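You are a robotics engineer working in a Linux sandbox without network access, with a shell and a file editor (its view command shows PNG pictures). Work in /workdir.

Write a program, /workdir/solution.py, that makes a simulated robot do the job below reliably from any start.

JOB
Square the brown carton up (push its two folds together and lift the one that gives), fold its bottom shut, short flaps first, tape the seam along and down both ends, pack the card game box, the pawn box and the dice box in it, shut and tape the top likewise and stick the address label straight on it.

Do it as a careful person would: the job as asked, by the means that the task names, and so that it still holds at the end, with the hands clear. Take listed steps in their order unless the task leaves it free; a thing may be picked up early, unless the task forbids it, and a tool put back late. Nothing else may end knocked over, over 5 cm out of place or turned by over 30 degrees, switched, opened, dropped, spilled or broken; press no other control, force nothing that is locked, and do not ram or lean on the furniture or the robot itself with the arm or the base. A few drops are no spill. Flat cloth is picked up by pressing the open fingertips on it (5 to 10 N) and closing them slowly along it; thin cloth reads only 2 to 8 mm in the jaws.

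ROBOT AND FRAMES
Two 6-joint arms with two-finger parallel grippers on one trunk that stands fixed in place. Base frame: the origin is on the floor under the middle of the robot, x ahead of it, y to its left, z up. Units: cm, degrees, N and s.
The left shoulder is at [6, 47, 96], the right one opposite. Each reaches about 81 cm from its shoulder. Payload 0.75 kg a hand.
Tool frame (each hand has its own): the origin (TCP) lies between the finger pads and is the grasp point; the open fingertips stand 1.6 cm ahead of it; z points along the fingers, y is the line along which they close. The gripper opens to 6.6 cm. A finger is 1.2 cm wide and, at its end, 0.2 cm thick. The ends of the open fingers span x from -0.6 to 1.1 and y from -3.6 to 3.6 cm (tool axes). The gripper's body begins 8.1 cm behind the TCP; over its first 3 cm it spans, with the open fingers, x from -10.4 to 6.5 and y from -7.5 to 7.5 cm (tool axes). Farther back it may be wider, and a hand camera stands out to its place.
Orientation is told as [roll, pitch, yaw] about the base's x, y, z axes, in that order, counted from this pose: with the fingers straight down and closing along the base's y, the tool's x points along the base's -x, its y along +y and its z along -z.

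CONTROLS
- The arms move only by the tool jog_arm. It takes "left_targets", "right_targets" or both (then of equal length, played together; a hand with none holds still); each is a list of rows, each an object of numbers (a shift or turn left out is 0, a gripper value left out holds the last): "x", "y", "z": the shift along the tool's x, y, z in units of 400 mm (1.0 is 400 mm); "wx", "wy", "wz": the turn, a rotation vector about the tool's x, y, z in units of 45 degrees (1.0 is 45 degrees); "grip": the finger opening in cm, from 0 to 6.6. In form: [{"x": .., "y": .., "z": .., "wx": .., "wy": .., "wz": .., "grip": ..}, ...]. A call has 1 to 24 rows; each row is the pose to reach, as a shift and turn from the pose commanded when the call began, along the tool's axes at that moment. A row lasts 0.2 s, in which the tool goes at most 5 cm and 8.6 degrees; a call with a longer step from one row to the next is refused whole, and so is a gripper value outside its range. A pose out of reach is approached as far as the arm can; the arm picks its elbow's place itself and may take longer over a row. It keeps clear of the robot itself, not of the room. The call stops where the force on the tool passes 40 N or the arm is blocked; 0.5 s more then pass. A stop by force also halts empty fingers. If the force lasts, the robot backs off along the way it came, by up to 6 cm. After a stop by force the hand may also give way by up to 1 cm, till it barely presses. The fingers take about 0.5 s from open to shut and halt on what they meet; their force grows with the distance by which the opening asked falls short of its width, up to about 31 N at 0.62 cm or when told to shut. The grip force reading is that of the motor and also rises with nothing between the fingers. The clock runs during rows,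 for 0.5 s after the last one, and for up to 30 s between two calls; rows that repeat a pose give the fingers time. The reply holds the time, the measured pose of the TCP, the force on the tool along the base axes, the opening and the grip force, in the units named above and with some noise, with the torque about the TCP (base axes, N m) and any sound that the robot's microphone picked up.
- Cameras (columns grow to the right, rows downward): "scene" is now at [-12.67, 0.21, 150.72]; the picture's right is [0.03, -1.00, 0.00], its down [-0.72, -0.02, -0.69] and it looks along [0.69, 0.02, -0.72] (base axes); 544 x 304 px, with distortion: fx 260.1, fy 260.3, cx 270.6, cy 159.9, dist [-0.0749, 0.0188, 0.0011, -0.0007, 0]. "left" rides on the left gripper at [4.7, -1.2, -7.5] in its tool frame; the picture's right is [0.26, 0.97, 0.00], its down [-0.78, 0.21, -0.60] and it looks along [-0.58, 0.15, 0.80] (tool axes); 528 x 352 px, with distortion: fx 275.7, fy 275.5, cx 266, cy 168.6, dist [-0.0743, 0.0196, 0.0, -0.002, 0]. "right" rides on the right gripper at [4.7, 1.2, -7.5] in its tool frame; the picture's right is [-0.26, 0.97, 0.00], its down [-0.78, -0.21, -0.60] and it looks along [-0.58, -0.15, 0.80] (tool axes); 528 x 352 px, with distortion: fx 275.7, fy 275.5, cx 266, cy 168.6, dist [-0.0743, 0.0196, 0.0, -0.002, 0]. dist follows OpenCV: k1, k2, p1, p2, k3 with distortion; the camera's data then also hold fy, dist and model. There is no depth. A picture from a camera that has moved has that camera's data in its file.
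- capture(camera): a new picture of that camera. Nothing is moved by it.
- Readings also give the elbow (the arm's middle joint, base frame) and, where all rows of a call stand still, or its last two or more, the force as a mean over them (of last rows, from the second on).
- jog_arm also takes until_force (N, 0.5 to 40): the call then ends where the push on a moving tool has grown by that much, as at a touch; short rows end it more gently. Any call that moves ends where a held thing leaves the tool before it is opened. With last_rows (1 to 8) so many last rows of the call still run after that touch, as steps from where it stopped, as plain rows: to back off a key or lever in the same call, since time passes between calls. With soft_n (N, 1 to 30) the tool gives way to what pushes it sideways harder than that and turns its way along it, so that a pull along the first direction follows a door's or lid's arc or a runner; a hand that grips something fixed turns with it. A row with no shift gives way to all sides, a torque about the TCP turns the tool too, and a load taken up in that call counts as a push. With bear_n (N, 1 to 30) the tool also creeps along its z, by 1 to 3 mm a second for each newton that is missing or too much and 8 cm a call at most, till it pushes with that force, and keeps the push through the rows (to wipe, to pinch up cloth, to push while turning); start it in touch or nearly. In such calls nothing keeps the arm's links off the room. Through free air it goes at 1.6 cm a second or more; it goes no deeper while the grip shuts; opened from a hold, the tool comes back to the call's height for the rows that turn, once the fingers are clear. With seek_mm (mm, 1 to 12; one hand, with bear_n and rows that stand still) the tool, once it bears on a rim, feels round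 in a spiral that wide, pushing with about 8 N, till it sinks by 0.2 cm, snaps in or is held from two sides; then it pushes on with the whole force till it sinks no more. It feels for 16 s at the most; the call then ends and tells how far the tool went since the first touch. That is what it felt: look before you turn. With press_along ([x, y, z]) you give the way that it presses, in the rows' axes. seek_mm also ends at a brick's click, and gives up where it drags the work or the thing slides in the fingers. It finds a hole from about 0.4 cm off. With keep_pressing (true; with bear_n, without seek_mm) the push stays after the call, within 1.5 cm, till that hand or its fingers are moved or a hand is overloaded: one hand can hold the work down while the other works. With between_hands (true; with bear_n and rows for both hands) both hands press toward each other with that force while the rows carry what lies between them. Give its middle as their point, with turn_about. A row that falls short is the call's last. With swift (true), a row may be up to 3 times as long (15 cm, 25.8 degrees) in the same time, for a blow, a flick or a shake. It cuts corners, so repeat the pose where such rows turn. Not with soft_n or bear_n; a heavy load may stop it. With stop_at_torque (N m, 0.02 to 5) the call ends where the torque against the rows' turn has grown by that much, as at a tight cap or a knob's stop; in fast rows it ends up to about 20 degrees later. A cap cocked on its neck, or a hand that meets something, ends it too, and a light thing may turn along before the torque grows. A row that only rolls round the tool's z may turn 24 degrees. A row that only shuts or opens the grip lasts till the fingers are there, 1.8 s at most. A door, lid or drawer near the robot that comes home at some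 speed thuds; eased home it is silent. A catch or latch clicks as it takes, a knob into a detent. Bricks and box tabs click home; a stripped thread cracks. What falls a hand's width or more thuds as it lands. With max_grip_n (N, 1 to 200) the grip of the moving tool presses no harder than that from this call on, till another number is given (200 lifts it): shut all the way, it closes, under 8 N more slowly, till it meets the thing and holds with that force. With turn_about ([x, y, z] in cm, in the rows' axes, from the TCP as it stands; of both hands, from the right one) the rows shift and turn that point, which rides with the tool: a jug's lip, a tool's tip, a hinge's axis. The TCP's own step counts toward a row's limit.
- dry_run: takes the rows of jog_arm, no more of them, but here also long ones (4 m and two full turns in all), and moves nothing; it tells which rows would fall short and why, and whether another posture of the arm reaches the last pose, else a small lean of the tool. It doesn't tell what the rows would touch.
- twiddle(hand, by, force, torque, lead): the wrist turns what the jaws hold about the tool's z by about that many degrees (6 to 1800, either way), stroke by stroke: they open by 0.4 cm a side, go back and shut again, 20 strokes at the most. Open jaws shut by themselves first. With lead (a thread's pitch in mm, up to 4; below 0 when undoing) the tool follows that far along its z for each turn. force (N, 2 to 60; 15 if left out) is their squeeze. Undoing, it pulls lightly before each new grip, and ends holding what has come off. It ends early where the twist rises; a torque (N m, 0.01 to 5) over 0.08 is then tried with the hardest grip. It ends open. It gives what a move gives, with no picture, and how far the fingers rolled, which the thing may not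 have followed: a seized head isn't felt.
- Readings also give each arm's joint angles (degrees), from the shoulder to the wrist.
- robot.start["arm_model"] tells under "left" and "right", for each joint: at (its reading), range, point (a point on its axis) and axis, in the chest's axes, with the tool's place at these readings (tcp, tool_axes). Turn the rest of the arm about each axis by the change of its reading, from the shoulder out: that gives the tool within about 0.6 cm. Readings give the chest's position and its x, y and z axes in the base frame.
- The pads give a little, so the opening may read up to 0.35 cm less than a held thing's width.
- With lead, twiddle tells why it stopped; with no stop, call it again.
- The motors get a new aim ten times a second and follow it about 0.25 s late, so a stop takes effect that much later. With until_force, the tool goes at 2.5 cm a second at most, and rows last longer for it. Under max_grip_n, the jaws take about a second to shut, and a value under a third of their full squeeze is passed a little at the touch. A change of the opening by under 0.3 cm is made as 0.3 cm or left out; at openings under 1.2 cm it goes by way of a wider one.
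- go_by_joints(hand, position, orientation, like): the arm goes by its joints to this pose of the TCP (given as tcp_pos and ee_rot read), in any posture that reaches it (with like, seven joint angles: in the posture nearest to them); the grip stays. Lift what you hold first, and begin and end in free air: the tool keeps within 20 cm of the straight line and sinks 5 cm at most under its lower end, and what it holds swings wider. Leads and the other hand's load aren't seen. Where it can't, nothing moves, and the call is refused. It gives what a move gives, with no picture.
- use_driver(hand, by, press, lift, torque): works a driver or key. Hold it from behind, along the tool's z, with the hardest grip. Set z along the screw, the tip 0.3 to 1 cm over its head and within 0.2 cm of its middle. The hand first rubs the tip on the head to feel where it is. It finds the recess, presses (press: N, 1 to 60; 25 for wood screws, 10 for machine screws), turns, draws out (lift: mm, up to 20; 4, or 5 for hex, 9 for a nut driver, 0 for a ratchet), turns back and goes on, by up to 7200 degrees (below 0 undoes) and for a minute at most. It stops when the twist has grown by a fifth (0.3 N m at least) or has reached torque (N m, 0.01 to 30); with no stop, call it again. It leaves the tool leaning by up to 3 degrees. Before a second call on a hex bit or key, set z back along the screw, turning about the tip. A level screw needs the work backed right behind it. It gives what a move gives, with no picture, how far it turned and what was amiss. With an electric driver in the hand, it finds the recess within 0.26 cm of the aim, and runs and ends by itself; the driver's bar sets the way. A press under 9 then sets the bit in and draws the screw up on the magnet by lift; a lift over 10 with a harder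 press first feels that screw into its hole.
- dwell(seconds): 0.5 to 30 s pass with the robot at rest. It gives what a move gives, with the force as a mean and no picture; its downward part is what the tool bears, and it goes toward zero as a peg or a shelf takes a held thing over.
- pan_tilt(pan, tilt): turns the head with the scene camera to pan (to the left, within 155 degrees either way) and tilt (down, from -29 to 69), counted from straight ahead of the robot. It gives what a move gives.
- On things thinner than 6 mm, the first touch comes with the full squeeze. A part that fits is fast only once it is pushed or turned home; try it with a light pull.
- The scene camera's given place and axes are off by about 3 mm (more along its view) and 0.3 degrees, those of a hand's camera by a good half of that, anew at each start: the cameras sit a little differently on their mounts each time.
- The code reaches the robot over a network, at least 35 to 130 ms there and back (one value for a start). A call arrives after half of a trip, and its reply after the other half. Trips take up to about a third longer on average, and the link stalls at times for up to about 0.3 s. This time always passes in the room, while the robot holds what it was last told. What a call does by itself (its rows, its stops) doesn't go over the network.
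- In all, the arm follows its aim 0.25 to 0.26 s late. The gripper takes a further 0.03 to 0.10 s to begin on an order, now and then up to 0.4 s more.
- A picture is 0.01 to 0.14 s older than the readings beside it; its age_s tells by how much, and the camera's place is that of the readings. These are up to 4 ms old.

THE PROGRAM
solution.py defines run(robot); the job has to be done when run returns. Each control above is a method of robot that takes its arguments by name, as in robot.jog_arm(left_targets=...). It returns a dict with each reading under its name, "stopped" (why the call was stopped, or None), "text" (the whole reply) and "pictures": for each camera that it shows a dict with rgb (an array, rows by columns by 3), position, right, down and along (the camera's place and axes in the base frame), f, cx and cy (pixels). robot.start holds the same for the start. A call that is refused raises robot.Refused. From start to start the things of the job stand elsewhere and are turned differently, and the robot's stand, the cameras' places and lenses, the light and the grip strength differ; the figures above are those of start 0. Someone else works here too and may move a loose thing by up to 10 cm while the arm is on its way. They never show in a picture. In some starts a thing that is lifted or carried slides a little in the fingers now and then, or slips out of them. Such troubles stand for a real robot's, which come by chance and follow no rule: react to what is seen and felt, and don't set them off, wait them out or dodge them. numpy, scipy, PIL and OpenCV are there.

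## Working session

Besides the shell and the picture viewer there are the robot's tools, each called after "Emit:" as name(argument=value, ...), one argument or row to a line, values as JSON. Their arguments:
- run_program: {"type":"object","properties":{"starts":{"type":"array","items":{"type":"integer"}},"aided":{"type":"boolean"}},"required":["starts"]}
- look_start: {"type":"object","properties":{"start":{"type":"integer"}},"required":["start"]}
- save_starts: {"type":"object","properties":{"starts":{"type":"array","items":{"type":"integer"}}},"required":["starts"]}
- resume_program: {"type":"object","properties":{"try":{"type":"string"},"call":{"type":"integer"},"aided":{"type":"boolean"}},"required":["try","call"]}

Start 0 reads:
clock: 0.0
left_tcp_pos: [32.58, 13.58, 105.67]
left_ee_rot: [0.8, 0.6, -0.2]
left_ft_force: [-0.2, -1.0, -1.5]
left_torque: [0.0, 0.0, 0.04]
left_gripper_width: 6.59
left_gripper_force: 0.2
left_joint angles: [51.5, 14.2, 0.0, 72.1, 0.1, 94.8, 51.2]
left_elbow: [14.21, 36.72, 123.59]
right_tcp_pos: [26.29, -11.93, 106.8]
right_ee_rot: [-0.8, 0.4, 0.2]
right_ft_force: [-0.3, 0.1, -0.3]
right_torque: [-0.04, 0.03, 0.02]
right_gripper_width: 6.59
right_gripper_force: 0.0
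right_joint angles: [60.0, 9.7, 0.0, 76.1, 0.0, 95.1, 59.7]
right_elbow: [11.5, -37.51, 124.61]
chest position: [0.0, -0.0, 96.01]
chest axes: [[1.0, 0.0, 0.0], [0.0, 1.0, 0.0], [0.0, 0.0, 1.0]]
head pan, tilt: [1.5, 46.3]
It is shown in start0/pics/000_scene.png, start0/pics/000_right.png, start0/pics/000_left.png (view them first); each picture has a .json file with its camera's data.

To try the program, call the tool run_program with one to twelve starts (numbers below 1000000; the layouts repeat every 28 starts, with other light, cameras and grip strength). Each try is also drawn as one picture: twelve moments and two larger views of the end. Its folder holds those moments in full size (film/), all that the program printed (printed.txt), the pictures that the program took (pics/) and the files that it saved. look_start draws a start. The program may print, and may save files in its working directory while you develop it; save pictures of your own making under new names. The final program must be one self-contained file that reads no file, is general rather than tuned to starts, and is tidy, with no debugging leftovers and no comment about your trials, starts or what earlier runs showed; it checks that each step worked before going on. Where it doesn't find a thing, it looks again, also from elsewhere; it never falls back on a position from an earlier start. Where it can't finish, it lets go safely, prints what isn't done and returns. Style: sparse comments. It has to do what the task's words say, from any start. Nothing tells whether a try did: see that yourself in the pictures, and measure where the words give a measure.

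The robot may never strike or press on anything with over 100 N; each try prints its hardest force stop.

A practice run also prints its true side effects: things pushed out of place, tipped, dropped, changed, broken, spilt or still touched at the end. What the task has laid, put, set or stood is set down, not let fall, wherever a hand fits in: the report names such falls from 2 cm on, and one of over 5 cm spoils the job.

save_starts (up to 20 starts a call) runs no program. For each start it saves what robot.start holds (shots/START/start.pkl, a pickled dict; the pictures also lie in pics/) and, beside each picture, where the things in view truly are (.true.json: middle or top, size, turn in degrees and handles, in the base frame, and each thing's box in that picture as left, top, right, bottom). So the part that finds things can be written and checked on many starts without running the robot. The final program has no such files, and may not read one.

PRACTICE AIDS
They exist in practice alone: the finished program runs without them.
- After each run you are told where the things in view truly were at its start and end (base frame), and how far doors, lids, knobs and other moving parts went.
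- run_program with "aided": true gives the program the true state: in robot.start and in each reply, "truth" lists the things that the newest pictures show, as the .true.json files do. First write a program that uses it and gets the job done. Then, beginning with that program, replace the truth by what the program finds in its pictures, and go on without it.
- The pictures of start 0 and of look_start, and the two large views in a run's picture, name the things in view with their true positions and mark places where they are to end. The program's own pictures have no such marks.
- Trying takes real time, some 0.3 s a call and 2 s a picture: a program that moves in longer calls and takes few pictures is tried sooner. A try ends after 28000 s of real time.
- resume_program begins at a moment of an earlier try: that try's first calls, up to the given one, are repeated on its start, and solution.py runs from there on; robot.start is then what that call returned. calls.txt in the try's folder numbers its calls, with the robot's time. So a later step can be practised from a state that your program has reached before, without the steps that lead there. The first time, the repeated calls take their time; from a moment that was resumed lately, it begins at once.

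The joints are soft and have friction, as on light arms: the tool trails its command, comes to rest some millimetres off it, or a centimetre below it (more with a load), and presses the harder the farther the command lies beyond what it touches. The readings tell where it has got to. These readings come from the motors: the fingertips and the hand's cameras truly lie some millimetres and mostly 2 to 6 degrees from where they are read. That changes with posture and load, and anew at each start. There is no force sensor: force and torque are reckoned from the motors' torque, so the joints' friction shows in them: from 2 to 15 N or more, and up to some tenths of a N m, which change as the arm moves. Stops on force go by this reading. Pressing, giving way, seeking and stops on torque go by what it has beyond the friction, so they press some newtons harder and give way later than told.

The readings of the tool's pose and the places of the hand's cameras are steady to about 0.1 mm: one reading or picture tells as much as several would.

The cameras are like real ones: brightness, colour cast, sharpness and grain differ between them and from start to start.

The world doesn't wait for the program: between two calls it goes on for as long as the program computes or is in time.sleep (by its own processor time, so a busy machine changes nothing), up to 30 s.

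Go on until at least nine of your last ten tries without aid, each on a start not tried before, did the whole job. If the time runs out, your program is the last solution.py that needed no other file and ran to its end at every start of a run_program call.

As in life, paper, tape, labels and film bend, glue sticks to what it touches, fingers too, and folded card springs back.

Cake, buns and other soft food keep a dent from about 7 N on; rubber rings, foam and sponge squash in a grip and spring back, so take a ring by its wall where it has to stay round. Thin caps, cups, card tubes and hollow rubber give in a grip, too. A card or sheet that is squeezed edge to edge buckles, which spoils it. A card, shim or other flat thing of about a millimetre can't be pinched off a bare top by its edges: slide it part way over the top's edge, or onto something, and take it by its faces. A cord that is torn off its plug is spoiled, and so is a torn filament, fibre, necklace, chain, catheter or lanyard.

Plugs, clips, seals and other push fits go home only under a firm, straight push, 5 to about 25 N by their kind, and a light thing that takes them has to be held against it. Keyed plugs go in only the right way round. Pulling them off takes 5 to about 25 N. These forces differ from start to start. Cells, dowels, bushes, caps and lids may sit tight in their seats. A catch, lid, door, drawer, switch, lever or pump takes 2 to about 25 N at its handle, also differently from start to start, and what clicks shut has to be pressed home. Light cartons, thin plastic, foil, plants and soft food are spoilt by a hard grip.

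```bash
cd /workdir; ls -laR . | head -50; cat start0/pics/*.json; nproc; free -g; python3 -V
```

```text
.:
total 16
drwxr-xr-x  4 agent agent 4096 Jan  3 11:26 .
drwxr-xr-x 22 root  root  4096 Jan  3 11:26 ..
drwxr-xr-x  2 agent agent 4096 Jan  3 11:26 pics
drwxr-xr-x  3 agent agent 4096 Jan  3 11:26 start0

./pics:
total 8
drwxr-xr-x 2 agent agent 4096 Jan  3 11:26 .
drwxr-xr-x 4 agent agent 4096 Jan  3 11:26 ..

./start0:
total 12
drwxr-xr-x 3 agent agent 4096 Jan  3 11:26 .
drwxr-xr-x 4 agent agent 4096 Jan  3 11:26 ..
drwxr-xr-x 2 agent agent 4096 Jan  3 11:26 pics

./start0/pics:
total 860
drwxr-xr-x 2 agent agent   4096 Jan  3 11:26 .
drwxr-xr-x 3 agent agent   4096 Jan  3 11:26 ..
-rw-r--r-- 1 agent agent    268 Jan  1  1970 000_left.json
-rw-r--r-- 1 agent agent 273432 Jan  1  1970 000_left.png
-rw-r--r-- 1 agent agent    274 Jan  1  1970 000_right.json
-rw-r--r-- 1 agent agent 286810 Jan  1  1970 000_right.png
-rw-r--r-- 1 agent agent    273 Jan  1  1970 000_scene.json
-rw-r--r-- 1 agent agent 293653 Jan  1  1970 000_scene.png
{"position": [27.96, 12.27, 113.19], "right": [-0.2524, 0.9674, 0.016], "down": [0.7836, 0.1946, 0.59], "along": [0.5677, 0.1616, -0.8072], "f": 275.7, "cx": 266.0, "cy": 168.6, "fy": 275.5, "dist": [-0.0743, 0.0196, 0.0, -0.002, 0], "model": "radial", "age_s": 0.048}{"position": [21.65, -10.54, 114.39], "right": [0.2527, 0.9675, -0.0145], "down": [0.7808, -0.1949, 0.5936], "along": [0.5715, -0.1613, -0.8046], "f": 275.7, "cx": 266.0, "cy": 168.6, "fy": 275.5, "dist": [-0.0743, 0.0196, 0.0, -0.002, 0], "model": "radial", "age_s": 0.045}{"position": [-12.67, 0.21, 150.72], "right": [0.026, -0.9997, 0.0], "down": [-0.7224, -0.0188, -0.6912], "along": [0.6909, 0.018, -0.7227], "f": 260.1, "cx": 270.6, "cy": 159.9, "fy": 260.3, "dist": [-0.0749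, 0.0188, 0.0011, -0.0007, 0], "model": "radial", "age_s": 0.045}2
               total        used        free      shared  buff/cache   available
Mem:               3           0           3           0           0           3
Swap:              0           0           0
Python 3.13.15
```

View /workdir/start0/pics/000_scene.png

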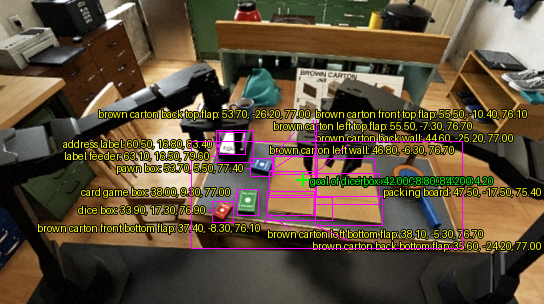

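View /workdir/start0/pics/000_left.png

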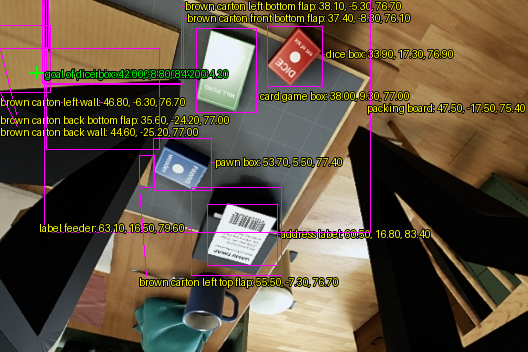

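View /workdir/start0/pics/000_right.png

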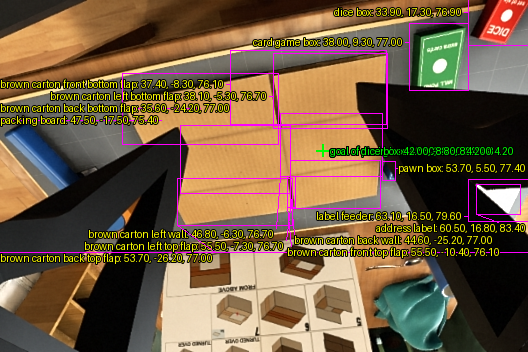

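Emit:
save_starts(
  starts=[0,1,2,3,4,5,6,7,8,9,10,11,12,13,14,15,16,17,18,19],
)

```text
shots/0: start.pkl, pics/000_scene.true.json, pics/000_right.true.json, pics/000_left.true.json
shots/1: start.pkl, pics/000_scene.true.json, pics/000_right.true.json, pics/000_left.true.json
shots/2: start.pkl, pics/000_scene.true.json, pics/000_right.true.json, pics/000_left.true.json
shots/3: start.pkl, pics/000_scene.true.json, pics/000_right.true.json, pics/000_left.true.json
shots/4: start.pkl, pics/000_scene.true.json, pics/000_right.true.json, pics/000_left.true.json
shots/5: start.pkl, pics/000_scene.true.json, pics/000_right.true.json, pics/000_left.true.json
shots/6: start.pkl, pics/000_scene.true.json, pics/000_right.true.json, pics/000_left.true.json
shots/7: start.pkl, pics/000_scene.true.json, pics/000_right.true.json, pics/000_left.true.json
shots/8: start.pkl, pics/000_scene.true.json, pics/000_right.true.json, pics/000_left.true.json
shots/9: start.pkl, pics/000_scene.true.json, pics/000_right.true.json, pics/000_left.true.json
shots/10: start.pkl, pics/000_scene.true.json, pics/000_right.true.json, pics/000_left.true.json
shots/11: start.pkl, pics/000_scene.true.json, pics/000_right.true.json, pics/000_left.true.json
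shots/12: start.pkl, pics/000_scene.true.json, pics/000_right.true.json, pics/000_left.true.json
shots/13: start.pkl, pics/000_scene.true.json, pics/000_right.true.json, pics/000_left.true.json
shots/14: start.pkl, pics/000_scene.true.json, pics/000_right.true.json, pics/000_left.true.json
shots/15: start.pkl, pics/000_scene.true.json, pics/000_right.true.json, pics/000_left.true.json
shots/16: start.pkl, pics/000_scene.true.json, pics/000_right.true.json, pics/000_left.true.json
shots/17: start.pkl, pics/000_scene.true.json, pics/000_right.true.json, pics/000_left.true.json
shots/18: start.pkl, pics/000_scene.true.json, pics/000_right.true.json, pics/000_left.true.json
shots/19: start.pkl, pics/000_scene.true.json, pics/000_right.true.json, pics/000_left.true.json
```

Emit:
look_start(
  start=1,
)

```text
clock: 0.0
left_tcp_pos: [32.96, 12.66, 99.37]
left_ee_rot: [0.7, 0.5, -0.2]
left_ft_force: [-0.8, 0.3, 0.4]
left_torque: [-0.01, 0.02, -0.02]
left_gripper_width: 6.6
left_gripper_force: 0.2
left_joint angles: [51.9, 16.4, 0.0, 80.8, 0.0, 83.7, 51.6]
left_elbow: [14.81, 35.79, 123.1]
right_tcp_pos: [30.73, -17.41, 108.61]
right_ee_rot: [-0.7, 0.5, 0.2]
right_ft_force: [0.6, 0.2, 1.3]
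right_torque: [-0.01, 0.01, 0.0]
right_gripper_width: 6.6
right_gripper_force: 0.0
right_joint angles: [50.2, 6.0, 0.0, 77.5, -0.1, 97.3, 49.9]
right_elbow: [11.8, -40.01, 125.19]
chest position: [-0.01, -0.0, 96.02]
chest axes: [[1.0, -0.0001, 0.0], [0.0001, 1.0, 0.0], [0.0, 0.0, 1.0]]
head pan, tilt: [-11.3, 54.1]
pictures: runs/002_start1/pics/000_scene.png, runs/002_start1/pics/000_right.png, runs/002_start1/pics/000_left.png
```

```bash
cd /workdir; cat shots/0/pics/000_scene.true.json; echo; python3 -c "
import pickle
d=pickle.load(open('shots/0/start.pkl','rb'))
for k,v in d.items():
    if k=='pictures':
        for c,p in v.items(): print(c,{a:(b if a!='rgb' else b.shape) for a,b in p.items()})
    else: print(k,':',v)
"
```

```text
{"time_s": 0.0, "things": [{"name": "card game box", "centre": [38.0, 9.3, 77.0], "size": [5.6, 9.0, 2.2], "yaw": -94.0, "tilt": 0, "foot_top_z": [75.9, 78.1], "box": [237, 189, 258, 215]}, {"name": "brown carton inside", "top": [42.0, -8.8, 84.2], "size": [20.8, 14.8], "yaw": -97.0}, {"name": "pawn box", "centre": [53.7, 5.5, 77.4], "size": [5.2, 7.0, 3.0], "yaw": -16.0, "tilt": 0, "foot_top_z": [75.9, 78.9], "box": [250, 158, 272, 176]}, {"name": "dice box", "centre": [33.9, 17.3, 76.9], "size": [4.0, 5.8, 2.0], "yaw": -115.0, "tilt": 0, "foot_top_z": [75.9, 77.9], "box": [212, 201, 233, 222]}, {"name": "address label", "centre": [60.5, 16.8, 83.4], "size": [7.6, 11.4, 0.0], "yaw": -97.0, "tilt": 0, "foot_top_z": [83.3, 83.5], "box": [219, 132, 245, 154]}, {"name": "brown carton front bottom flap", "centre": [37.4, -8.3, 76.1], "handles": [[34.6, -4.4, 76.1]], "moves": "turns", "axis": [0.11, 0.99, 0.0], "pivot": [41.4, -8.7, 76.1], "now": 0.0, "shut_open": [90.0, 0.0], "box": [267, 197, 332, 220]}, {"name": "brown carton left bottom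 flap", "centre": [38.1, -5.3, 76.7], "handles": [[34.6, -7.5, 76.8]], "moves": "turns", "axis": [-0.11, -0.99, 0.03], "pivot": [42.1, -5.8, 76.7], "now": 0.0, "shut_open": [90.0, 0.0], "box": [267, 191, 314, 215]}, {"name": "brown carton back bottom flap", "centre": [35.6, -24.2, 77.0], "handles": [[31.9, -27.3, 77.0]], "moves": "turns", "axis": [-0.11, -0.99, 0.0], "pivot": [39.6, -24.6, 77.0], "now": 0.0, "shut_open": [90.0, 0.0], "box": [315, 196, 382, 225]}, {"name": "brown carton left wall", "centre": [46.8, -6.3, 76.7], "moves": "turns", "axis": [-0.99, 0.11, 0.0], "pivot": [45.9, -14.3, 76.8], "now": 2.0, "shut_open": [90.0, 0.0], "box": [269, 171, 316, 195]}, {"name": "brown carton back wall", "centre": [44.6, -25.2, 77.0], "moves": "turns", "axis": [-0.99, 0.11, 0.0], "pivot": [43.4, -36.1, 76.8], "now": 178.0, "shut_open": [90.0, 0.0], "box": [315, 173, 379, 204]}, {"name": "packing board", "centre": [47.5, -17.5, 75.4], "size": [88.0, 38.0, 0.9], "yaw": -97.0, "tilt": 0, "foot_top_z": [75.0, 75.9], "box": [191, 141, 462, 248]}, {"name": "label feeder", "centre": [63.1, 16.5, 79.6], "size": [12.0, 11.8, 7.5], "yaw": -97.0, "tilt": 0, "foot_top_z": [75.9, 83.4], "box": [216, 130, 253, 162]}, {"name": "brown carton left top flap", "centre": [55.5, -7.3, 76.7], "handles": [[58.7, -7.7, 76.7]], "moves": "turns", "axis": [0.11, 0.99, -0.03], "pivot": [51.4, -6.9, 76.7], "now": 0.0, "shut_open": [90.0, 0.0], "box": [273, 156, 315, 174]}, {"name": "brown carton front top flap", "centre": [55.5, -10.4, 76.1], "handles": [[58.7, -10.7, 76.1]], "moves": "turns", "axis": [-0.11, -0.99, 0.0], "pivot": [51.5, -9.9, 76.1], "now": 0.0, "shut_open": [90.0, 0.0], "box": [315, 160, 317, 173]}, {"name": "brown carton back top flap", "centre": [53.7, -26.2, 77.0], "handles": [[56.9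, -26.6, 77.0]], "moves": "turns", "axis": [0.11, 0.99, 0.0], "pivot": [49.7, -25.8, 77.0], "now": 0.0, "shut_open": [90.0, 0.0], "box": [317, 158, 374, 180]}]}
stopped : None
text : clock: 0.0
left_tcp_pos: [32.58, 13.58, 105.67]
left_ee_rot: [0.8, 0.6, -0.2]
left_ft_force: [-0.2, -1.0, -1.5]
left_torque: [0.0, 0.0, 0.04]
left_gripper_width: 6.59
left_gripper_force: 0.2
left_joint angles: [51.5, 14.2, 0.0, 72.1, 0.1, 94.8, 51.2]
left_elbow: [14.21, 36.72, 123.59]
right_tcp_pos: [26.29, -11.93, 106.8]
right_ee_rot: [-0.8, 0.4, 0.2]
right_ft_force: [-0.3, 0.1, -0.3]
right_torque: [-0.04, 0.03, 0.02]
right_gripper_width: 6.59
right_gripper_force: 0.0
right_joint angles: [60.0, 9.7, 0.0, 76.1, 0.0, 95.1, 59.7]
right_elbow: [11.5, -37.51, 124.61]
chest position: [0.0, -0.0, 96.01]
chest axes: [[1.0, 0.0, 0.0], [0.0, 1.0, 0.0], [0.0, 0.0, 1.0]]
head pan, tilt: [1.5, 46.3]
clock : 0.0
left_tcp_pos : [32.58, 13.58, 105.67]
left_ee_rot : [0.8, 0.6, -0.2]
left_ft_force : [-0.2, -1.0, -1.5]
left_torque : [0.0, 0.0, 0.04]
left_gripper_width : 6.59
left_gripper_force : 0.2
left_joint angles : [51.5, 14.2, 0.0, 72.1, 0.1, 94.8, 51.2]
left_elbow : [14.21, 36.72, 123.59]
right_tcp_pos : [26.29, -11.93, 106.8]
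right_ee_rot : [-0.8, 0.4, 0.2]
right_ft_force : [-0.3, 0.1, -0.3]
right_torque : [-0.04, 0.03, 0.02]
right_gripper_width : 6.59
right_gripper_force : 0.0
right_joint angles : [60.0, 9.7, 0.0, 76.1, 0.0, 95.1, 59.7]
right_elbow : [11.5, -37.51, 124.61]
chest position : [0.0, -0.0, 96.01]
chest axes : [[1.0, 0.0, 0.0], [0.0, 1.0, 0.0], [0.0, 0.0, 1.0]]
head pan, tilt : [1.5, 46.3]
scene {'position': array([-12.67,   0.21, 150.72]), 'right': array([ 0.026 , -0.9997,  0.    ]), 'down': array([-0.7224, -0.0188, -0.6912]), 'along': array([ 0.6909,  0.018 , -0.7227]), 'f': 260.1, 'cx': 270.6, 'cy': 159.9, 'fy': 260.3, 'dist': array([-0.0749,  0.0188,  0.0011, -0.0007,  0.    ]), 'model': 'radial', 'age_s': 0.045, 'rgb': (304, 544, 3)}
right {'position': array([ 21.65, -10.54, 114.39]), 'right': array([ 0.2527,  0.9675, -0.0145]), 'down': array([ 0.7808, -0.1949,  0.5936]), 'along': array([ 0.5715, -0.1613, -0.8046]), 'f': 275.7, 'cx': 266.0, 'cy': 168.6, 'fy': 275.5, 'dist': array([-0.0743,  0.0196,  0.    , -0.002 ,  0.    ]), 'model': 'radial', 'age_s': 0.045, 'rgb': (352, 528, 3)}
left {'position': array([ 27.96,  12.27, 113.19]), 'right': array([-0.2524,  0.9674,  0.016 ]), 'down': array([0.7836, 0.1946, 0.59  ]), 'along': array([ 0.5677,  0.1616, -0.8072]), 'f': 275.7, 'cx': 266.0, 'cy': 168.6, 'fy': 275.5, 'dist': array([-0.0743,  0.0196,  0.    , -0.002 ,  0.    ]), 'model': 'radial', 'age_s': 0.048, 'rgb': (352, 528, 3)}
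arm_model : {'left': {'at': [51.47, 14.15, 0.0, 72.05, 0.06, 94.82, 51.24], 'range': [[-175.0, 175.0], [-104.0, 70.0], [0.0, 0.0], [2.0, 178.0], [-175.0, 175.0], [-105.0, 126.0], [-175.0, 175.0]], 'point': [[6.0, 47.0, -4.81], [6.0, 47.0, 0.0], [6.0, 47.0, 0.0], [14.17, 36.74, 27.63], [26.6, 21.13, 28.96], [32.81, 13.33, 29.62], [32.69, 13.47, 19.15]], 'axis': [[0.0, 0.0, -1.0], [0.7823, 0.6229, 0.0], [0.0, 0.0, 0.0], [0.7823, 0.6229, 0.0], [-0.6215, 0.7806, -0.0662], [0.7824, 0.6228, -0.001], [0.012, -0.0134, 0.9998]], 'slides': [False, False, False, False, False, False, False], 'tcp': [32.58, 13.59, 9.65], 'tool_axes': [[-0.9999, 0.0033, 0.0112], [0.0034, 0.9999, 0.0134], [-0.0112, 0.0134, -0.9998]]}, 'right': {'at': [59.97, 9.69, 0.0, 76.1, 0.01, 95.09, 59.72], 'range': [[-175.0, 175.0], [-104.0, 70.0], [0.0, 0.0], [2.0, 178.0], [-175.0, 175.0], [-105.0, 126.0], [-175.0, 175.0]], 'point': [[6.0, -47.0, -4.8], [6.0, -47.0, 0.0], [6.0, -47.0, 0.0], [11.46, -37.55, 28.57], [21.45, -20.28, 30.04], [26.44, -11.65, 30.77], [26.36, -11.78, 20.3]], 'axis': [[0.0, 0.0, 1.0], [-0.8657, 0.5005, 0.0], [0.0, 0.0, 0.0], [-0.8657, 0.5005, 0.0], [0.4992, 0.8634, 0.0734], [-0.8657, 0.5005, 0.0001], [-0.0078, -0.0133, -0.9999]], 'slides': [False, False, False, False, False, False, False], 'tcp': [26.29, -11.91, 10.8], 'tool_axes': [[-1.0, -0.0034, 0.0071], [-0.0035, 0.9999, -0.0133], [-0.007, -0.0133, -0.9999]]}}
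```

View /workdir/runs/002_start1/pics/000_scene.png

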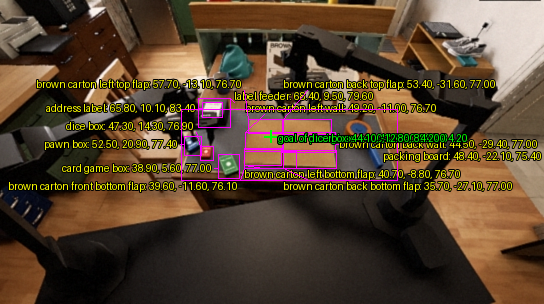

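```bash
cd /workdir; mkdir -p tmp; python3 -c "
import pickle,cv2,numpy as np
for s in [0,1,2,3]:
    d=pickle.load(open(f'shots/{s}/start.pkl','rb'))
    im=d['pictures']['scene']['rgb']
    cv2.imwrite(f'tmp/s{s}.png',cv2.resize(im[40:270,150:500,::-1],None,fx=4,fy=4,interpolation=cv2.INTER_CUBIC))
    im=d['pictures']['right']['rgb']
    cv2.imwrite(f'tmp/r{s}.png',cv2.resize(im[::-1,::-1,::-1],None,fx=2.5,fy=2.5,interpolation=cv2.INTER_CUBIC))
    im=d['pictures']['left']['rgb']
    cv2.imwrite(f'tmp/l{s}.png',cv2.resize(im[::-1,::-1,::-1],None,fx=2.5,fy=2.5,interpolation=cv2.INTER_CUBIC))
"
python3 - <<'E'
import json
for s in range(20):
    names={}
    for c in ['scene','left','right']:
        for t in json.load(open(f'/workdir/shots/{s}/pics/000_{c}.true.json'))['things']: names[t['name']]=t
    print('---',s)
    for n,t in names.items():
        if 'flap' in n: continue
        print('  ',n,t.get('centre',t.get('top')),t.get('size'),t.get('yaw'),t.get('pivot',''))
E
```

```text
--- 0
   card game box [38.0, 9.3, 77.0] [5.6, 9.0, 2.2] -94.0 
   brown carton inside [42.0, -8.8, 84.2] [20.8, 14.8] -97.0 
   pawn box [53.7, 5.5, 77.4] [5.2, 7.0, 3.0] -16.0 
   dice box [33.9, 17.3, 76.9] [4.0, 5.8, 2.0] -115.0 
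   address label [60.5, 16.8, 83.4] [7.6, 11.4, 0.0] -97.0 
   brown carton left wall [46.8, -6.3, 76.7] None None [45.9, -14.3, 76.8]
   brown carton back wall [44.6, -25.2, 77.0] None None [43.4, -36.1, 76.8]
   packing board [47.5, -17.5, 75.4] [88.0, 38.0, 0.9] -97.0 
   label feeder [63.1, 16.5, 79.6] [12.0, 11.8, 7.5] -97.0 
--- 1
   card game box [38.9, 5.6, 77.0] [5.6, 9.0, 2.2] -77.0 
   brown carton inside [44.1, -12.8, 84.2] [20.8, 14.8] -104.0 
   pawn box [52.5, 20.9, 77.4] [5.2, 7.0, 3.0] 122.0 
   dice box [47.3, 14.3, 76.9] [4.0, 5.8, 2.0] -101.0 
   address label [65.8, 10.1, 83.4] [7.6, 11.4, 0.0] -104.0 
   brown carton left wall [49.2, -11.0, 76.7] None None [47.2, -18.7, 76.8]
   brown carton back wall [44.5, -29.4, 77.0] None None [41.8, -40.0, 76.8]
   packing board [48.4, -22.1, 75.4] [88.0, 38.0, 0.9] -104.0 
   label feeder [68.4, 9.5, 79.6] [12.0, 11.8, 7.5] -104.0 
--- 2
   brown carton [48.9, 2.4, 76.1] [22.0, 10.1, 0.4] -75.0 
   card game box [34.2, 16.6, 77.0] [5.6, 9.0, 2.2] -72.0 
   brown carton inside [44.6, 1.2, 84.2] [20.8, 14.8] -75.0 
   pawn box [45.4, 19.5, 77.4] [5.2, 7.0, 3.0] -72.0 
   dice box [30.3, 25.0, 76.9] [4.0, 5.8, 2.0] 99.0 
   address label [52.4, 31.8, 83.4] [7.6, 11.4, 0.0] -75.0 
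   brown carton left wall [48.1, 5.3, 76.7] None None [50.2, -2.5, 76.8]
   packing board [52.9, -4.9, 75.4] [88.0, 38.0, 0.9] -75.0 
   brown carton back wall [53.0, -13.1, 77.0] None None [55.8, -23.7, 76.8]
   label feeder [55.0, 32.4, 79.6] [12.0, 11.8, 7.5] -75.0 
--- 3
   brown carton [45.7, -15.3, 76.1] [22.0, 10.1, 0.4] -76.0 
   card game box [31.8, 3.7, 77.0] [5.6, 9.0, 2.2] -12.0 
   brown carton inside [41.4, -16.4, 84.2] [20.8, 14.8] -76.0 
   pawn box [50.6, 2.4, 77.4] [5.2, 7.0, 3.0] -6.0 
   dice box [36.0, 21.2, 76.9] [4.0, 5.8, 2.0] 96.0 
   address label [56.5, 15.9, 83.4] [7.6, 11.4, 0.0] -85.0 
   brown carton back wall [49.6, -30.8, 77.0] None None [52.3, -41.4, 76.8]
   packing board [50.4, -20.2, 75.4] [88.0, 38.0, 0.9] -85.0 
   brown carton left wall [45.0, -12.3, 76.7] None None [46.9, -20.1, 76.8]
   label feeder [59.0, 16.1, 79.6] [12.0, 11.8, 7.5] -85.0 
--- 4
   brown carton [42.6, 0.4, 76.1] [22.0, 10.1, 0.4] -86.0 
   card game box [26.3, 18.7, 77.0] [5.6, 9.0, 2.2] 16.0 
   brown carton inside [38.2, 0.1, 84.2] [20.8, 14.8] -86.0 
   pawn box [42.5, 17.9, 77.4] [5.2, 7.0, 3.0] -83.0 
   dice box [30.6, 28.6, 76.9] [4.0, 5.8, 2.0] 96.0 
   address label [51.8, 28.5, 83.4] [7.6, 11.4, 0.0] -86.0 
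   brown carton left wall [42.4, 3.4, 76.7] None None [42.9, -4.6, 76.8]
   packing board [45.1, -7.5, 75.4] [88.0, 38.0, 0.9] -86.0 
   brown carton back wall [43.6, -15.6, 77.0] None None [44.4, -26.6, 76.8]
   label feeder [54.4, 28.7, 79.6] [12.0, 11.8, 7.5] -86.0 
--- 5
   card game box [31.7, 11.2, 77.0] [5.6, 9.0, 2.2] -156.0 
   brown carton inside [44.3, -11.5, 84.2] [20.8, 14.8] -91.0 
   pawn box [42.0, 9.6, 77.4] [5.2, 7.0, 3.0] 151.0 
   dice box [29.0, 20.7, 76.9] [4.0, 5.8, 2.0] -86.0 
   address label [52.6, 13.1, 83.4] [7.6, 11.4, 0.0] -88.0 
   label feeder [55.2, 13.2, 79.6] [12.0, 11.8, 7.5] -88.0 
   brown carton left wall [48.8, -8.5, 76.7] None None [48.7, -16.5, 76.8]
   packing board [44.8, -22.7, 75.4] [88.0, 38.0, 0.9] -88.0 
   brown carton back wall [48.5, -27.5, 77.0] None None [48.4, -38.5, 76.8]
--- 6
   brown carton [44.6, -4.2, 76.1] [22.0, 10.1, 0.4] -83.0 
   card game box [32.9, 15.3, 77.0] [5.6, 9.0, 2.2] 49.0 
   brown carton inside [40.2, -4.7, 84.2] [20.8, 14.8] -83.0 
   pawn box [43.5, 25.5, 77.4] [5.2, 7.0, 3.0] 27.0 
   dice box [27.5, 28.3, 76.9] [4.0, 5.8, 2.0] -156.0 
   address label [52.3, 24.4, 83.4] [7.6, 11.4, 0.0] -83.0 
   label feeder [54.9, 24.7, 79.6] [12.0, 11.8, 7.5] -83.0 
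   brown carton left wall [44.3, -1.2, 76.7] None None [45.2, -9.2, 76.8]
   packing board [47.6, -11.9, 75.4] [88.0, 38.0, 0.9] -83.0 
   brown carton back wall [46.5, -20.1, 77.0] None None [47.8, -31.0, 76.8]
--- 7
   brown carton [45.6, -5.2, 76.1] [22.0, 10.1, 0.4] -84.0 
   card game box [30.2, 16.4, 77.0] [5.6, 9.0, 2.2] 118.0 
   brown carton inside [41.1, -5.6, 84.2] [20.8, 14.8] -84.0 
   pawn box [55.9, 10.7, 77.4] [5.2, 7.0, 3.0] -96.0 
   dice box [30.1, 27.5, 76.9] [4.0, 5.8, 2.0] -127.0 
   address label [53.9, 23.3, 83.4] [7.6, 11.4, 0.0] -84.0 
   brown carton left wall [45.3, -2.2, 76.7] None None [46.0, -10.1, 76.8]
   packing board [48.3, -12.9, 75.4] [88.0, 38.0, 0.9] -84.0 
   label feeder [56.4, 23.5, 79.6] [12.0, 11.8, 7.5] -84.0 
   brown carton back wall [47.1, -21.1, 77.0] None None [48.2, -32.0, 76.8]
--- 8
   card game box [39.5, 8.6, 77.0] [5.6, 9.0, 2.2] 160.0 
   brown carton inside [42.7, -9.7, 84.2] [20.8, 14.8] -94.0 
   pawn box [45.2, 25.8, 77.4] [5.2, 7.0, 3.0] 166.0 
   dice box [33.2, 22.2, 76.9] [4.0, 5.8, 2.0] -98.0 
   address label [59.9, 16.7, 83.4] [7.6, 11.4, 0.0] -94.0 
   brown carton back wall [46.1, -26.0, 77.0] None None [45.3, -36.9, 76.8]
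   packing board [48.6, -18.1, 75.4] [88.0, 38.0, 0.9] -94.0 
   brown carton left wall [47.3, -7.0, 76.7] None None [46.8, -15.0, 76.8]
   blue tape gun [45.9, -49.6, 78.8] [30.7, 12.5, 5.8] 6.0 
   label feeder [62.5, 16.5, 79.6] [12.0, 11.8, 7.5] -94.0 
--- 9
   brown carton [45.6, -16.4, 76.1] [22.0, 10.1, 0.4] -94.0 
   card game box [34.3, 7.2, 77.0] [5.6, 9.0, 2.2] 110.0 
   brown carton inside [41.2, -16.0, 84.2] [20.8, 14.8] -94.0 
   pawn box [45.5, 5.0, 77.4] [5.2, 7.0, 3.0] 143.0 
   dice box [39.0, 15.5, 76.9] [4.0, 5.8, 2.0] -76.0 
   address label [58.7, 10.2, 83.4] [7.6, 11.4, 0.0] -94.0 
   brown carton back wall [44.4, -32.3, 77.0] None None [43.6, -43.3, 76.8]
   packing board [47.0, -24.5, 75.4] [88.0, 38.0, 0.9] -94.0 
   brown carton left wall [45.9, -13.4, 76.7] None None [45.3, -21.3, 76.8]
   label feeder [61.3, 10.0, 79.6] [12.0, 11.8, 7.5] -94.0 
--- 10
   brown carton [46.4, -7.9, 76.1] [22.0, 10.1, 0.4] -79.0 
   card game box [32.8, 7.2, 77.0] [5.6, 9.0, 2.2] -76.0 
   brown carton inside [42.0, -8.8, 84.2] [20.8, 14.8] -79.0 
   pawn box [47.2, 8.3, 77.4] [5.2, 7.0, 3.0] -99.0 
   dice box [30.6, 15.5, 76.9] [4.0, 5.8, 2.0] 88.0 
   address label [52.0, 21.1, 83.4] [7.6, 11.4, 0.0] -79.0 
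   brown carton left wall [45.9, -5.0, 76.7] None None [47.4, -12.8, 76.8]
   label feeder [54.5, 21.6, 79.6] [12.0, 11.8, 7.5] -79.0 
   packing board [49.9, -15.4, 75.4] [88.0, 38.0, 0.9] -79.0 
   brown carton back wall [49.5, -23.6, 77.0] None None [51.6, -34.4, 76.8]
--- 11
   card game box [35.1, 3.6, 77.0] [5.6, 9.0, 2.2] -93.0 
   brown carton inside [39.2, -14.5, 84.2] [20.8, 14.8] -96.0 
   pawn box [48.6, -0.7, 77.4] [5.2, 7.0, 3.0] 92.0 
   dice box [33.7, 21.3, 76.9] [4.0, 5.8, 2.0] -85.0 
   address label [57.6, 11.1, 83.4] [7.6, 11.4, 0.0] -96.0 
   brown carton back wall [41.8, -30.9, 77.0] None None [40.6, -41.8, 76.8]
   brown carton left wall [43.9, -12.0, 76.7] None None [43.0, -19.9, 76.8]
   packing board [44.7, -23.1, 75.4] [88.0, 38.0, 0.9] -96.0 
   blue tape gun [40.6, -54.5, 78.8] [30.7, 12.5, 5.8] 4.0 
   carton leaflet [73.4, -31.4, 88.3] [42.0, 19.3, 26.5] -96.0 
--- 12
   brown carton [49.2, -1.8, 76.1] [22.0, 10.1, 0.4] -100.0 
   card game box [39.0, 18.5, 77.0] [5.6, 9.0, 2.2] 134.0 
   brown carton inside [44.8, -1.0, 84.2] [20.8, 14.8] -100.0 
   pawn box [62.6, 11.6, 77.4] [5.2, 7.0, 3.0] 72.0 
   dice box [42.9, 33.7, 76.9] [4.0, 5.8, 2.0] 110.0 
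   address label [64.7, 23.4, 83.4] [7.6, 11.4, 0.0] -100.0 
   label feeder [67.3, 23.0, 79.6] [12.0, 11.8, 7.5] -100.0 
   brown carton left wall [49.7, 1.2, 76.7] None None [48.3, -6.7, 76.8]
   brown carton back wall [46.4, -17.6, 77.0] None None [44.6, -28.4, 76.8]
   packing board [49.8, -10.0, 75.4] [88.0, 38.0, 0.9] -100.0 
--- 13
   card game box [38.4, 13.9, 77.0] [5.6, 9.0, 2.2] -151.0 
   brown carton inside [43.1, -5.4, 84.2] [20.8, 14.8] -101.0 
   pawn box [51.8, 14.3, 77.4] [5.2, 7.0, 3.0] -88.0 
   dice box [43.5, 24.8, 76.9] [4.0, 5.8, 2.0] 152.0 
   address label [63.3, 18.8, 83.4] [7.6, 11.4, 0.0] -101.0 
   brown carton back wall [44.5, -22.0, 77.0] None None [42.5, -32.8, 76.8]
   packing board [47.9, -14.5, 75.4] [88.0, 38.0, 0.9] -101.0 
   brown carton left wall [48.0, -3.3, 76.7] None None [46.5, -11.2, 76.8]
   blue tape gun [41.6, -45.4, 78.8] [30.7, 12.5, 5.8] -1.0 
--- 14
   card game box [38.0, 4.1, 77.0] [5.6, 9.0, 2.2] -23.0 
   brown carton inside [42.5, -14.4, 84.2] [20.8, 14.8] -97.0 
   pawn box [54.1, 0.4, 77.4] [5.2, 7.0, 3.0] 136.0 
   dice box [32.2, 16.8, 76.9] [4.0, 5.8, 2.0] 32.0 
   address label [58.3, 11.8, 83.4] [7.6, 11.4, 0.0] -97.0 
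   brown carton back wall [45.0, -30.8, 77.0] None None [43.7, -41.7, 76.8]
   packing board [45.1, -22.4, 75.4] [88.0, 38.0, 0.9] -97.0 
   brown carton left wall [47.2, -11.9, 76.7] None None [46.3, -19.9, 76.8]
   label feeder [60.8, 11.5, 79.6] [12.0, 11.8, 7.5] -97.0 
   blue tape gun [40.7, -53.7, 78.8] [30.7, 12.5, 5.8] 3.0 
--- 15
   brown carton [44.2, -1.5, 76.1] [22.0, 10.1, 0.4] -80.0 
   card game box [30.9, 13.9, 77.0] [5.6, 9.0, 2.2] -77.0 
   brown carton inside [39.8, -2.3, 84.2] [20.8, 14.8] -80.0 
   pawn box [39.7, 26.7, 77.4] [5.2, 7.0, 3.0] -65.0 
   dice box [28.3, 30.5, 76.9] [4.0, 5.8, 2.0] 56.0 
   address label [50.4, 27.4, 83.4] [7.6, 11.4, 0.0] -80.0 
   label feeder [52.9, 27.9, 79.6] [12.0, 11.8, 7.5] -80.0 
   brown carton left wall [43.7, 1.4, 76.7] None None [45.0, -6.5, 76.8]
   brown carton back wall [46.9, -17.3, 77.0] None None [48.8, -28.1, 76.8]
   packing board [47.5, -9.1, 75.4] [88.0, 38.0, 0.9] -80.0 
--- 16
   brown carton [46.7, -4.0, 76.1] [22.0, 10.1, 0.4] -85.0 
   card game box [30.7, 20.8, 77.0] [5.6, 9.0, 2.2] -25.0 
   brown carton inside [42.3, -4.4, 84.2] [20.8, 14.8] -85.0 
   pawn box [44.1, 22.4, 77.4] [5.2, 7.0, 3.0] -165.0 
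   dice box [35.4, 32.2, 76.7] [4.0, 5.8, 2.0] 123.0 
   address label [55.2, 24.3, 83.4] [7.6, 11.4, 0.0] -85.0 
   brown carton left wall [46.4, -1.0, 76.7] None None [47.1, -9.0, 76.8]
   packing board [49.4, -11.8, 75.4] [88.0, 38.0, 0.9] -85.0 
   brown carton back wall [48.1, -20.0, 77.0] None None [49.1, -30.9, 76.8]
   label feeder [57.8, 24.5, 79.6] [12.0, 11.8, 7.5] -85.0 
--- 17
   brown carton [44.6, -8.8, 76.1] [22.0, 10.1, 0.4] -84.0 
   card game box [34.2, 7.5, 77.0] [5.6, 9.0, 2.2] 129.0 
   brown carton inside [40.1, -9.3, 84.2] [20.8, 14.8] -84.0 
   pawn box [44.9, 8.9, 77.4] [5.2, 7.0, 3.0] -167.0 
   dice box [29.0, 18.1, 76.9] [4.0, 5.8, 2.0] 44.0 
   address label [52.7, 19.7, 83.4] [7.6, 11.4, 0.0] -84.0 
   label feeder [55.3, 19.9, 79.6] [12.0, 11.8, 7.5] -84.0 
   brown carton left wall [44.3, -5.8, 76.7] None None [45.1, -13.8, 76.8]
   packing board [47.4, -16.6, 75.4] [88.0, 38.0, 0.9] -84.0 
   brown carton back wall [46.2, -24.7, 77.0] None None [47.3, -35.7, 76.8]
--- 18
   card game box [42.5, 4.5, 77.0] [5.6, 9.0, 2.2] -122.0 
   brown carton inside [45.3, -15.1, 84.2] [20.8, 14.8] -98.0 
   pawn box [53.1, 19.2, 77.4] [5.2, 7.0, 3.0] 13.0 
   dice box [40.4, 19.2, 76.9] [4.0, 5.8, 2.0] -101.0 
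   address label [64.5, 9.9, 83.4] [7.6, 11.4, 0.0] -98.0 
   brown carton back wall [47.4, -31.5, 77.0] None None [45.8, -42.4, 76.8]
   packing board [50.5, -23.9, 75.4] [88.0, 38.0, 0.9] -98.0 
   brown carton left wall [50.1, -12.7, 76.7] None None [49.0, -20.6, 76.8]
   blue tape gun [45.4, -55.1, 78.8] [30.7, 12.5, 5.8] 2.0 
   label feeder [67.1, 9.6, 79.6] [12.0, 11.8, 7.5] -98.0 
--- 19
   brown carton [48.1, -0.5, 76.1] [22.0, 10.1, 0.4] -91.0 
   card game box [37.9, 17.2, 77.0] [5.6, 9.0, 2.2] -88.0 
   brown carton inside [43.6, -0.4, 84.2] [20.8, 14.8] -91.0 
   pawn box [49.5, 28.3, 77.4] [5.2, 7.0, 3.0] -63.0 
   dice box [35.3, 30.3, 76.9] [4.0, 5.8, 2.0] 22.0 
   address label [59.6, 26.7, 83.4] [7.6, 11.4, 0.0] -91.0 
   brown carton back wall [47.7, -16.5, 77.0] None None [47.5, -27.5, 76.8]
   packing board [49.9, -8.6, 75.4] [88.0, 38.0, 0.9] -91.0 
   brown carton left wall [48.1, 2.5, 76.7] None None [48.0, -5.5, 76.8]
   label feeder [62.2, 26.7, 79.6] [12.0, 11.8, 7.5] -91.0 
```

View /workdir/tmp/s0.png

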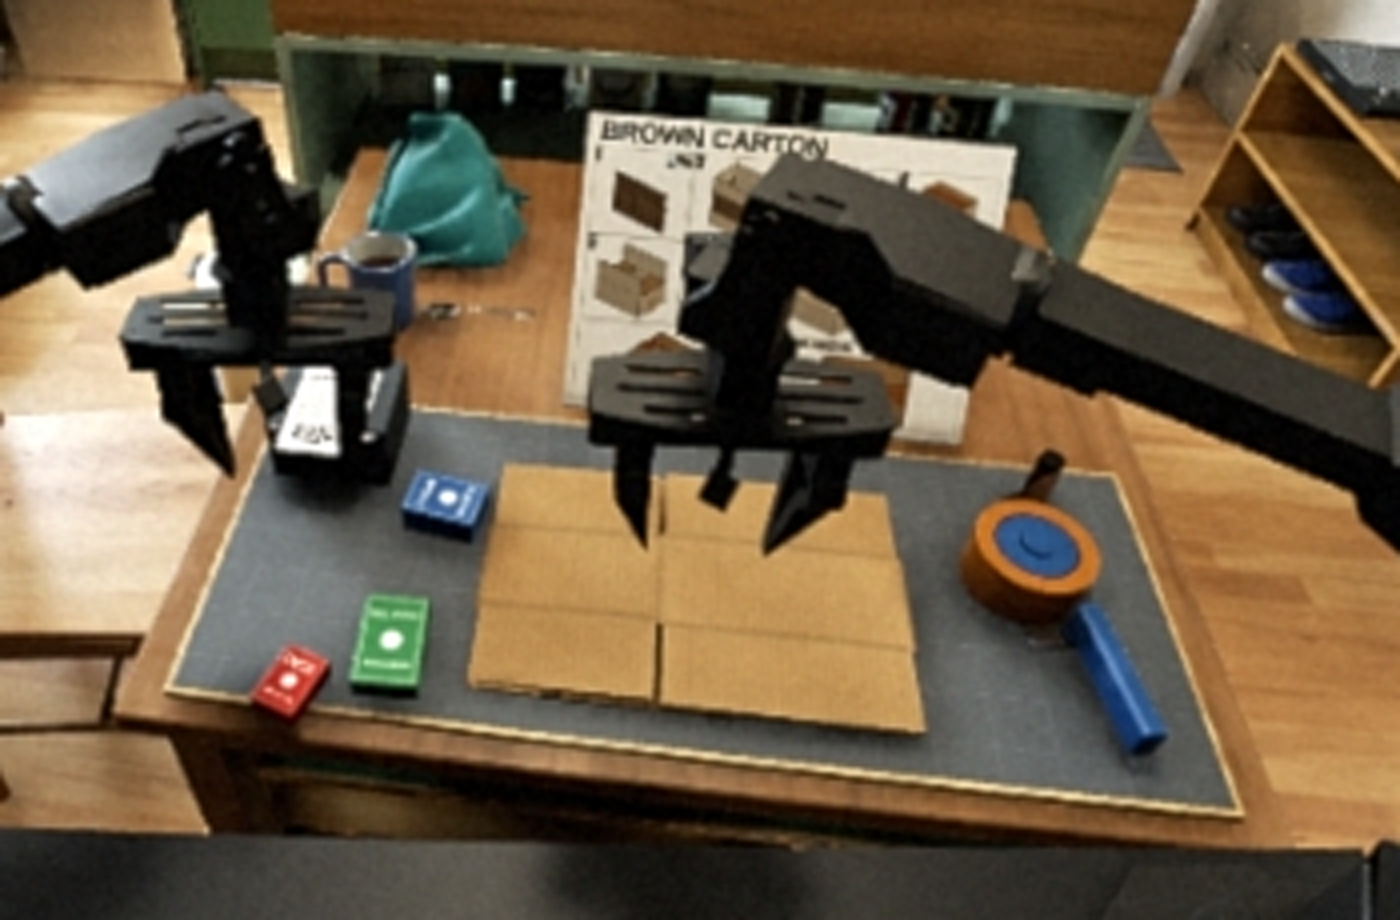

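View /workdir/tmp/r0.png

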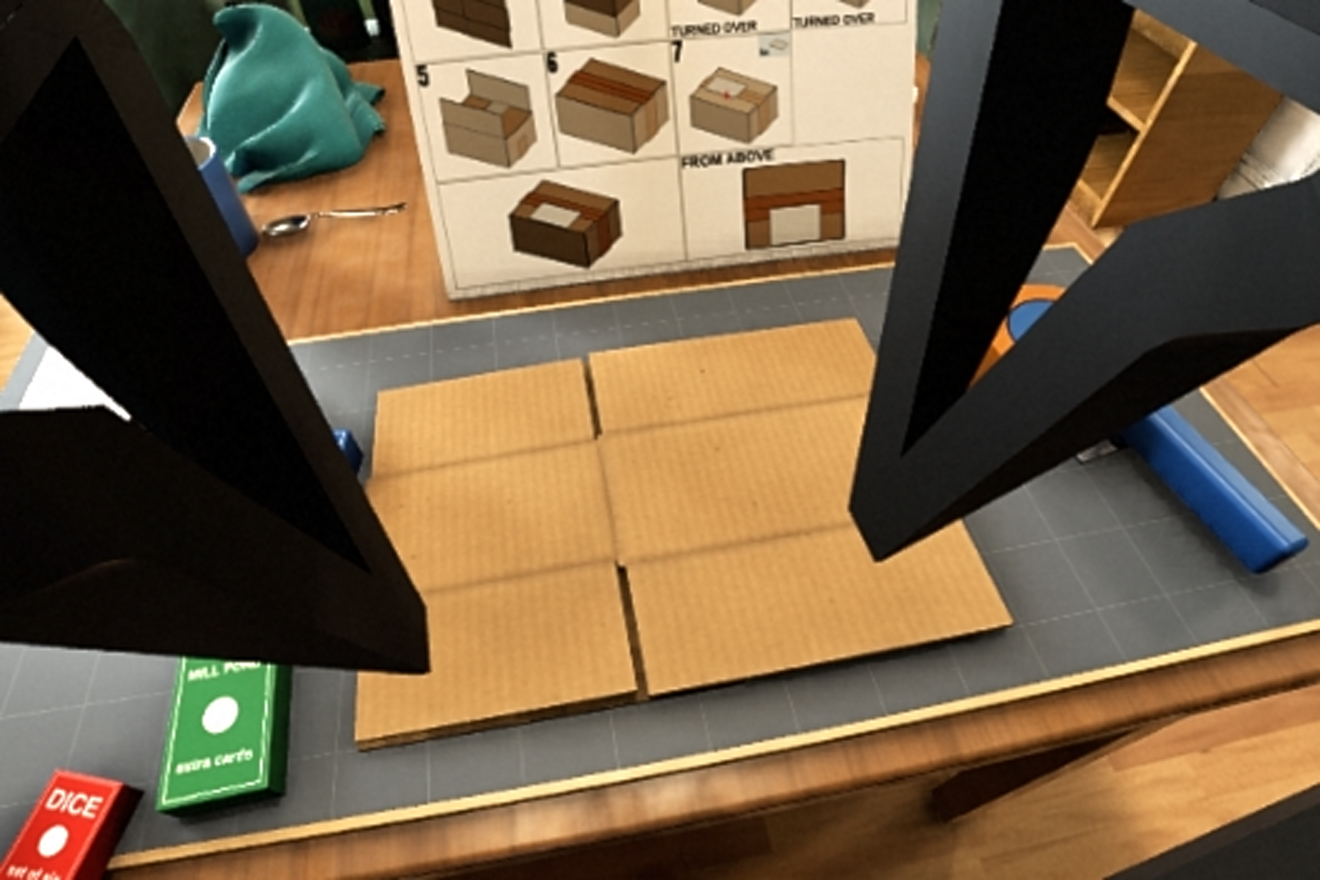

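```bash
cd /workdir; python3 - <<'E'
import json
seen={}
for s in range(20):
    for c in ['scene','left','right']:
        j=json.load(open(f'/workdir/shots/{s}/pics/000_{c}.true.json'))
        for t in j['things']:
            if t['name'] not in seen: seen[t['name']]=(s,t)
for n,(s,t) in seen.items():
    if n not in ('card game box','pawn box','dice box'): print(s,t)
print(j.keys())
E
python3 -c "
import pickle,cv2,numpy as np
ims=[]
for s in [8,11,13,14,18,5]:
    d=pickle.load(open(f'shots/{s}/start.pkl','rb'))
    ims.append(d['pictures']['scene']['rgb'][:,:,::-1])
cv2.imwrite('tmp/m.png',np.vstack([np.hstack(ims[:3]),np.hstack(ims[3:])]))
"; pip list 2>/dev/null | head -40
```

```text
0 {'name': 'brown carton inside', 'top': [42.0, -8.8, 84.2], 'size': [20.8, 14.8], 'yaw': -97.0}
0 {'name': 'address label', 'centre': [60.5, 16.8, 83.4], 'size': [7.6, 11.4, 0.0], 'yaw': -97.0, 'tilt': 0, 'foot_top_z': [83.3, 83.5], 'box': [219, 132, 245, 154]}
0 {'name': 'brown carton front bottom flap', 'centre': [37.4, -8.3, 76.1], 'handles': [[34.6, -4.4, 76.1]], 'moves': 'turns', 'axis': [0.11, 0.99, 0.0], 'pivot': [41.4, -8.7, 76.1], 'now': 0.0, 'shut_open': [90.0, 0.0], 'box': [267, 197, 332, 220]}
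0 {'name': 'brown carton left bottom flap', 'centre': [38.1, -5.3, 76.7], 'handles': [[34.6, -7.5, 76.8]], 'moves': 'turns', 'axis': [-0.11, -0.99, 0.03], 'pivot': [42.1, -5.8, 76.7], 'now': 0.0, 'shut_open': [90.0, 0.0], 'box': [267, 191, 314, 215]}
0 {'name': 'brown carton back bottom flap', 'centre': [35.6, -24.2, 77.0], 'handles': [[31.9, -27.3, 77.0]], 'moves': 'turns', 'axis': [-0.11, -0.99, 0.0], 'pivot': [39.6, -24.6, 77.0], 'now': 0.0, 'shut_open': [90.0, 0.0], 'box': [315, 196, 382, 225]}
0 {'name': 'brown carton left wall', 'centre': [46.8, -6.3, 76.7], 'moves': 'turns', 'axis': [-0.99, 0.11, 0.0], 'pivot': [45.9, -14.3, 76.8], 'now': 2.0, 'shut_open': [90.0, 0.0], 'box': [269, 171, 316, 195]}
0 {'name': 'brown carton back wall', 'centre': [44.6, -25.2, 77.0], 'moves': 'turns', 'axis': [-0.99, 0.11, 0.0], 'pivot': [43.4, -36.1, 76.8], 'now': 178.0, 'shut_open': [90.0, 0.0], 'box': [315, 173, 379, 204]}
0 {'name': 'packing board', 'centre': [47.5, -17.5, 75.4], 'size': [88.0, 38.0, 0.9], 'yaw': -97.0, 'tilt': 0, 'foot_top_z': [75.0, 75.9], 'box': [191, 141, 462, 248]}
0 {'name': 'label feeder', 'centre': [63.1, 16.5, 79.6], 'size': [12.0, 11.8, 7.5], 'yaw': -97.0, 'tilt': 0, 'foot_top_z': [75.9, 83.4], 'box': [216, 130, 253, 162]}
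0 {'name': 'brown carton left top flap', 'centre': [55.5, -7.3, 76.7], 'handles': [[58.7, -7.7, 76.7]], 'moves': 'turns', 'axis': [0.11, 0.99, -0.03], 'pivot': [51.4, -6.9, 76.7], 'now': 0.0, 'shut_open': [90.0, 0.0], 'box': [273, 156, 315, 174]}
0 {'name': 'brown carton front top flap', 'centre': [55.5, -10.4, 76.1], 'handles': [[58.7, -10.7, 76.1]], 'moves': 'turns', 'axis': [-0.11, -0.99, 0.0], 'pivot': [51.5, -9.9, 76.1], 'now': 0.0, 'shut_open': [90.0, 0.0], 'box': [315, 160, 317, 173]}
0 {'name': 'brown carton back top flap', 'centre': [53.7, -26.2, 77.0], 'handles': [[56.9, -26.6, 77.0]], 'moves': 'turns', 'axis': [0.11, 0.99, 0.0], 'pivot': [49.7, -25.8, 77.0], 'now': 0.0, 'shut_open': [90.0, 0.0], 'box': [317, 158, 374, 180]}
2 {'name': 'brown carton', 'centre': [48.9, 2.4, 76.1], 'size': [22.0, 10.1, 0.4], 'yaw': -75.0, 'tilt': 0, 'foot_top_z': [75.9, 76.2]}
8 {'name': 'blue tape gun', 'centre': [45.9, -49.6, 78.8], 'size': [30.7, 12.5, 5.8], 'yaw': 6.0, 'tilt': 0, 'foot_top_z': [75.9, 81.7], 'handles': [[36.8, -52.4, 78.8]], 'box': [425, 113, 480, 199]}
11 {'name': 'carton leaflet', 'centre': [73.4, -31.4, 88.3], 'size': [42.0, 19.3, 26.5], 'yaw': -96.0, 'tilt': 0, 'foot_top_z': [75.0, 101.5], 'box': [351, 14, 484, 128]}
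dict_keys(['time_s', 'things'])
```

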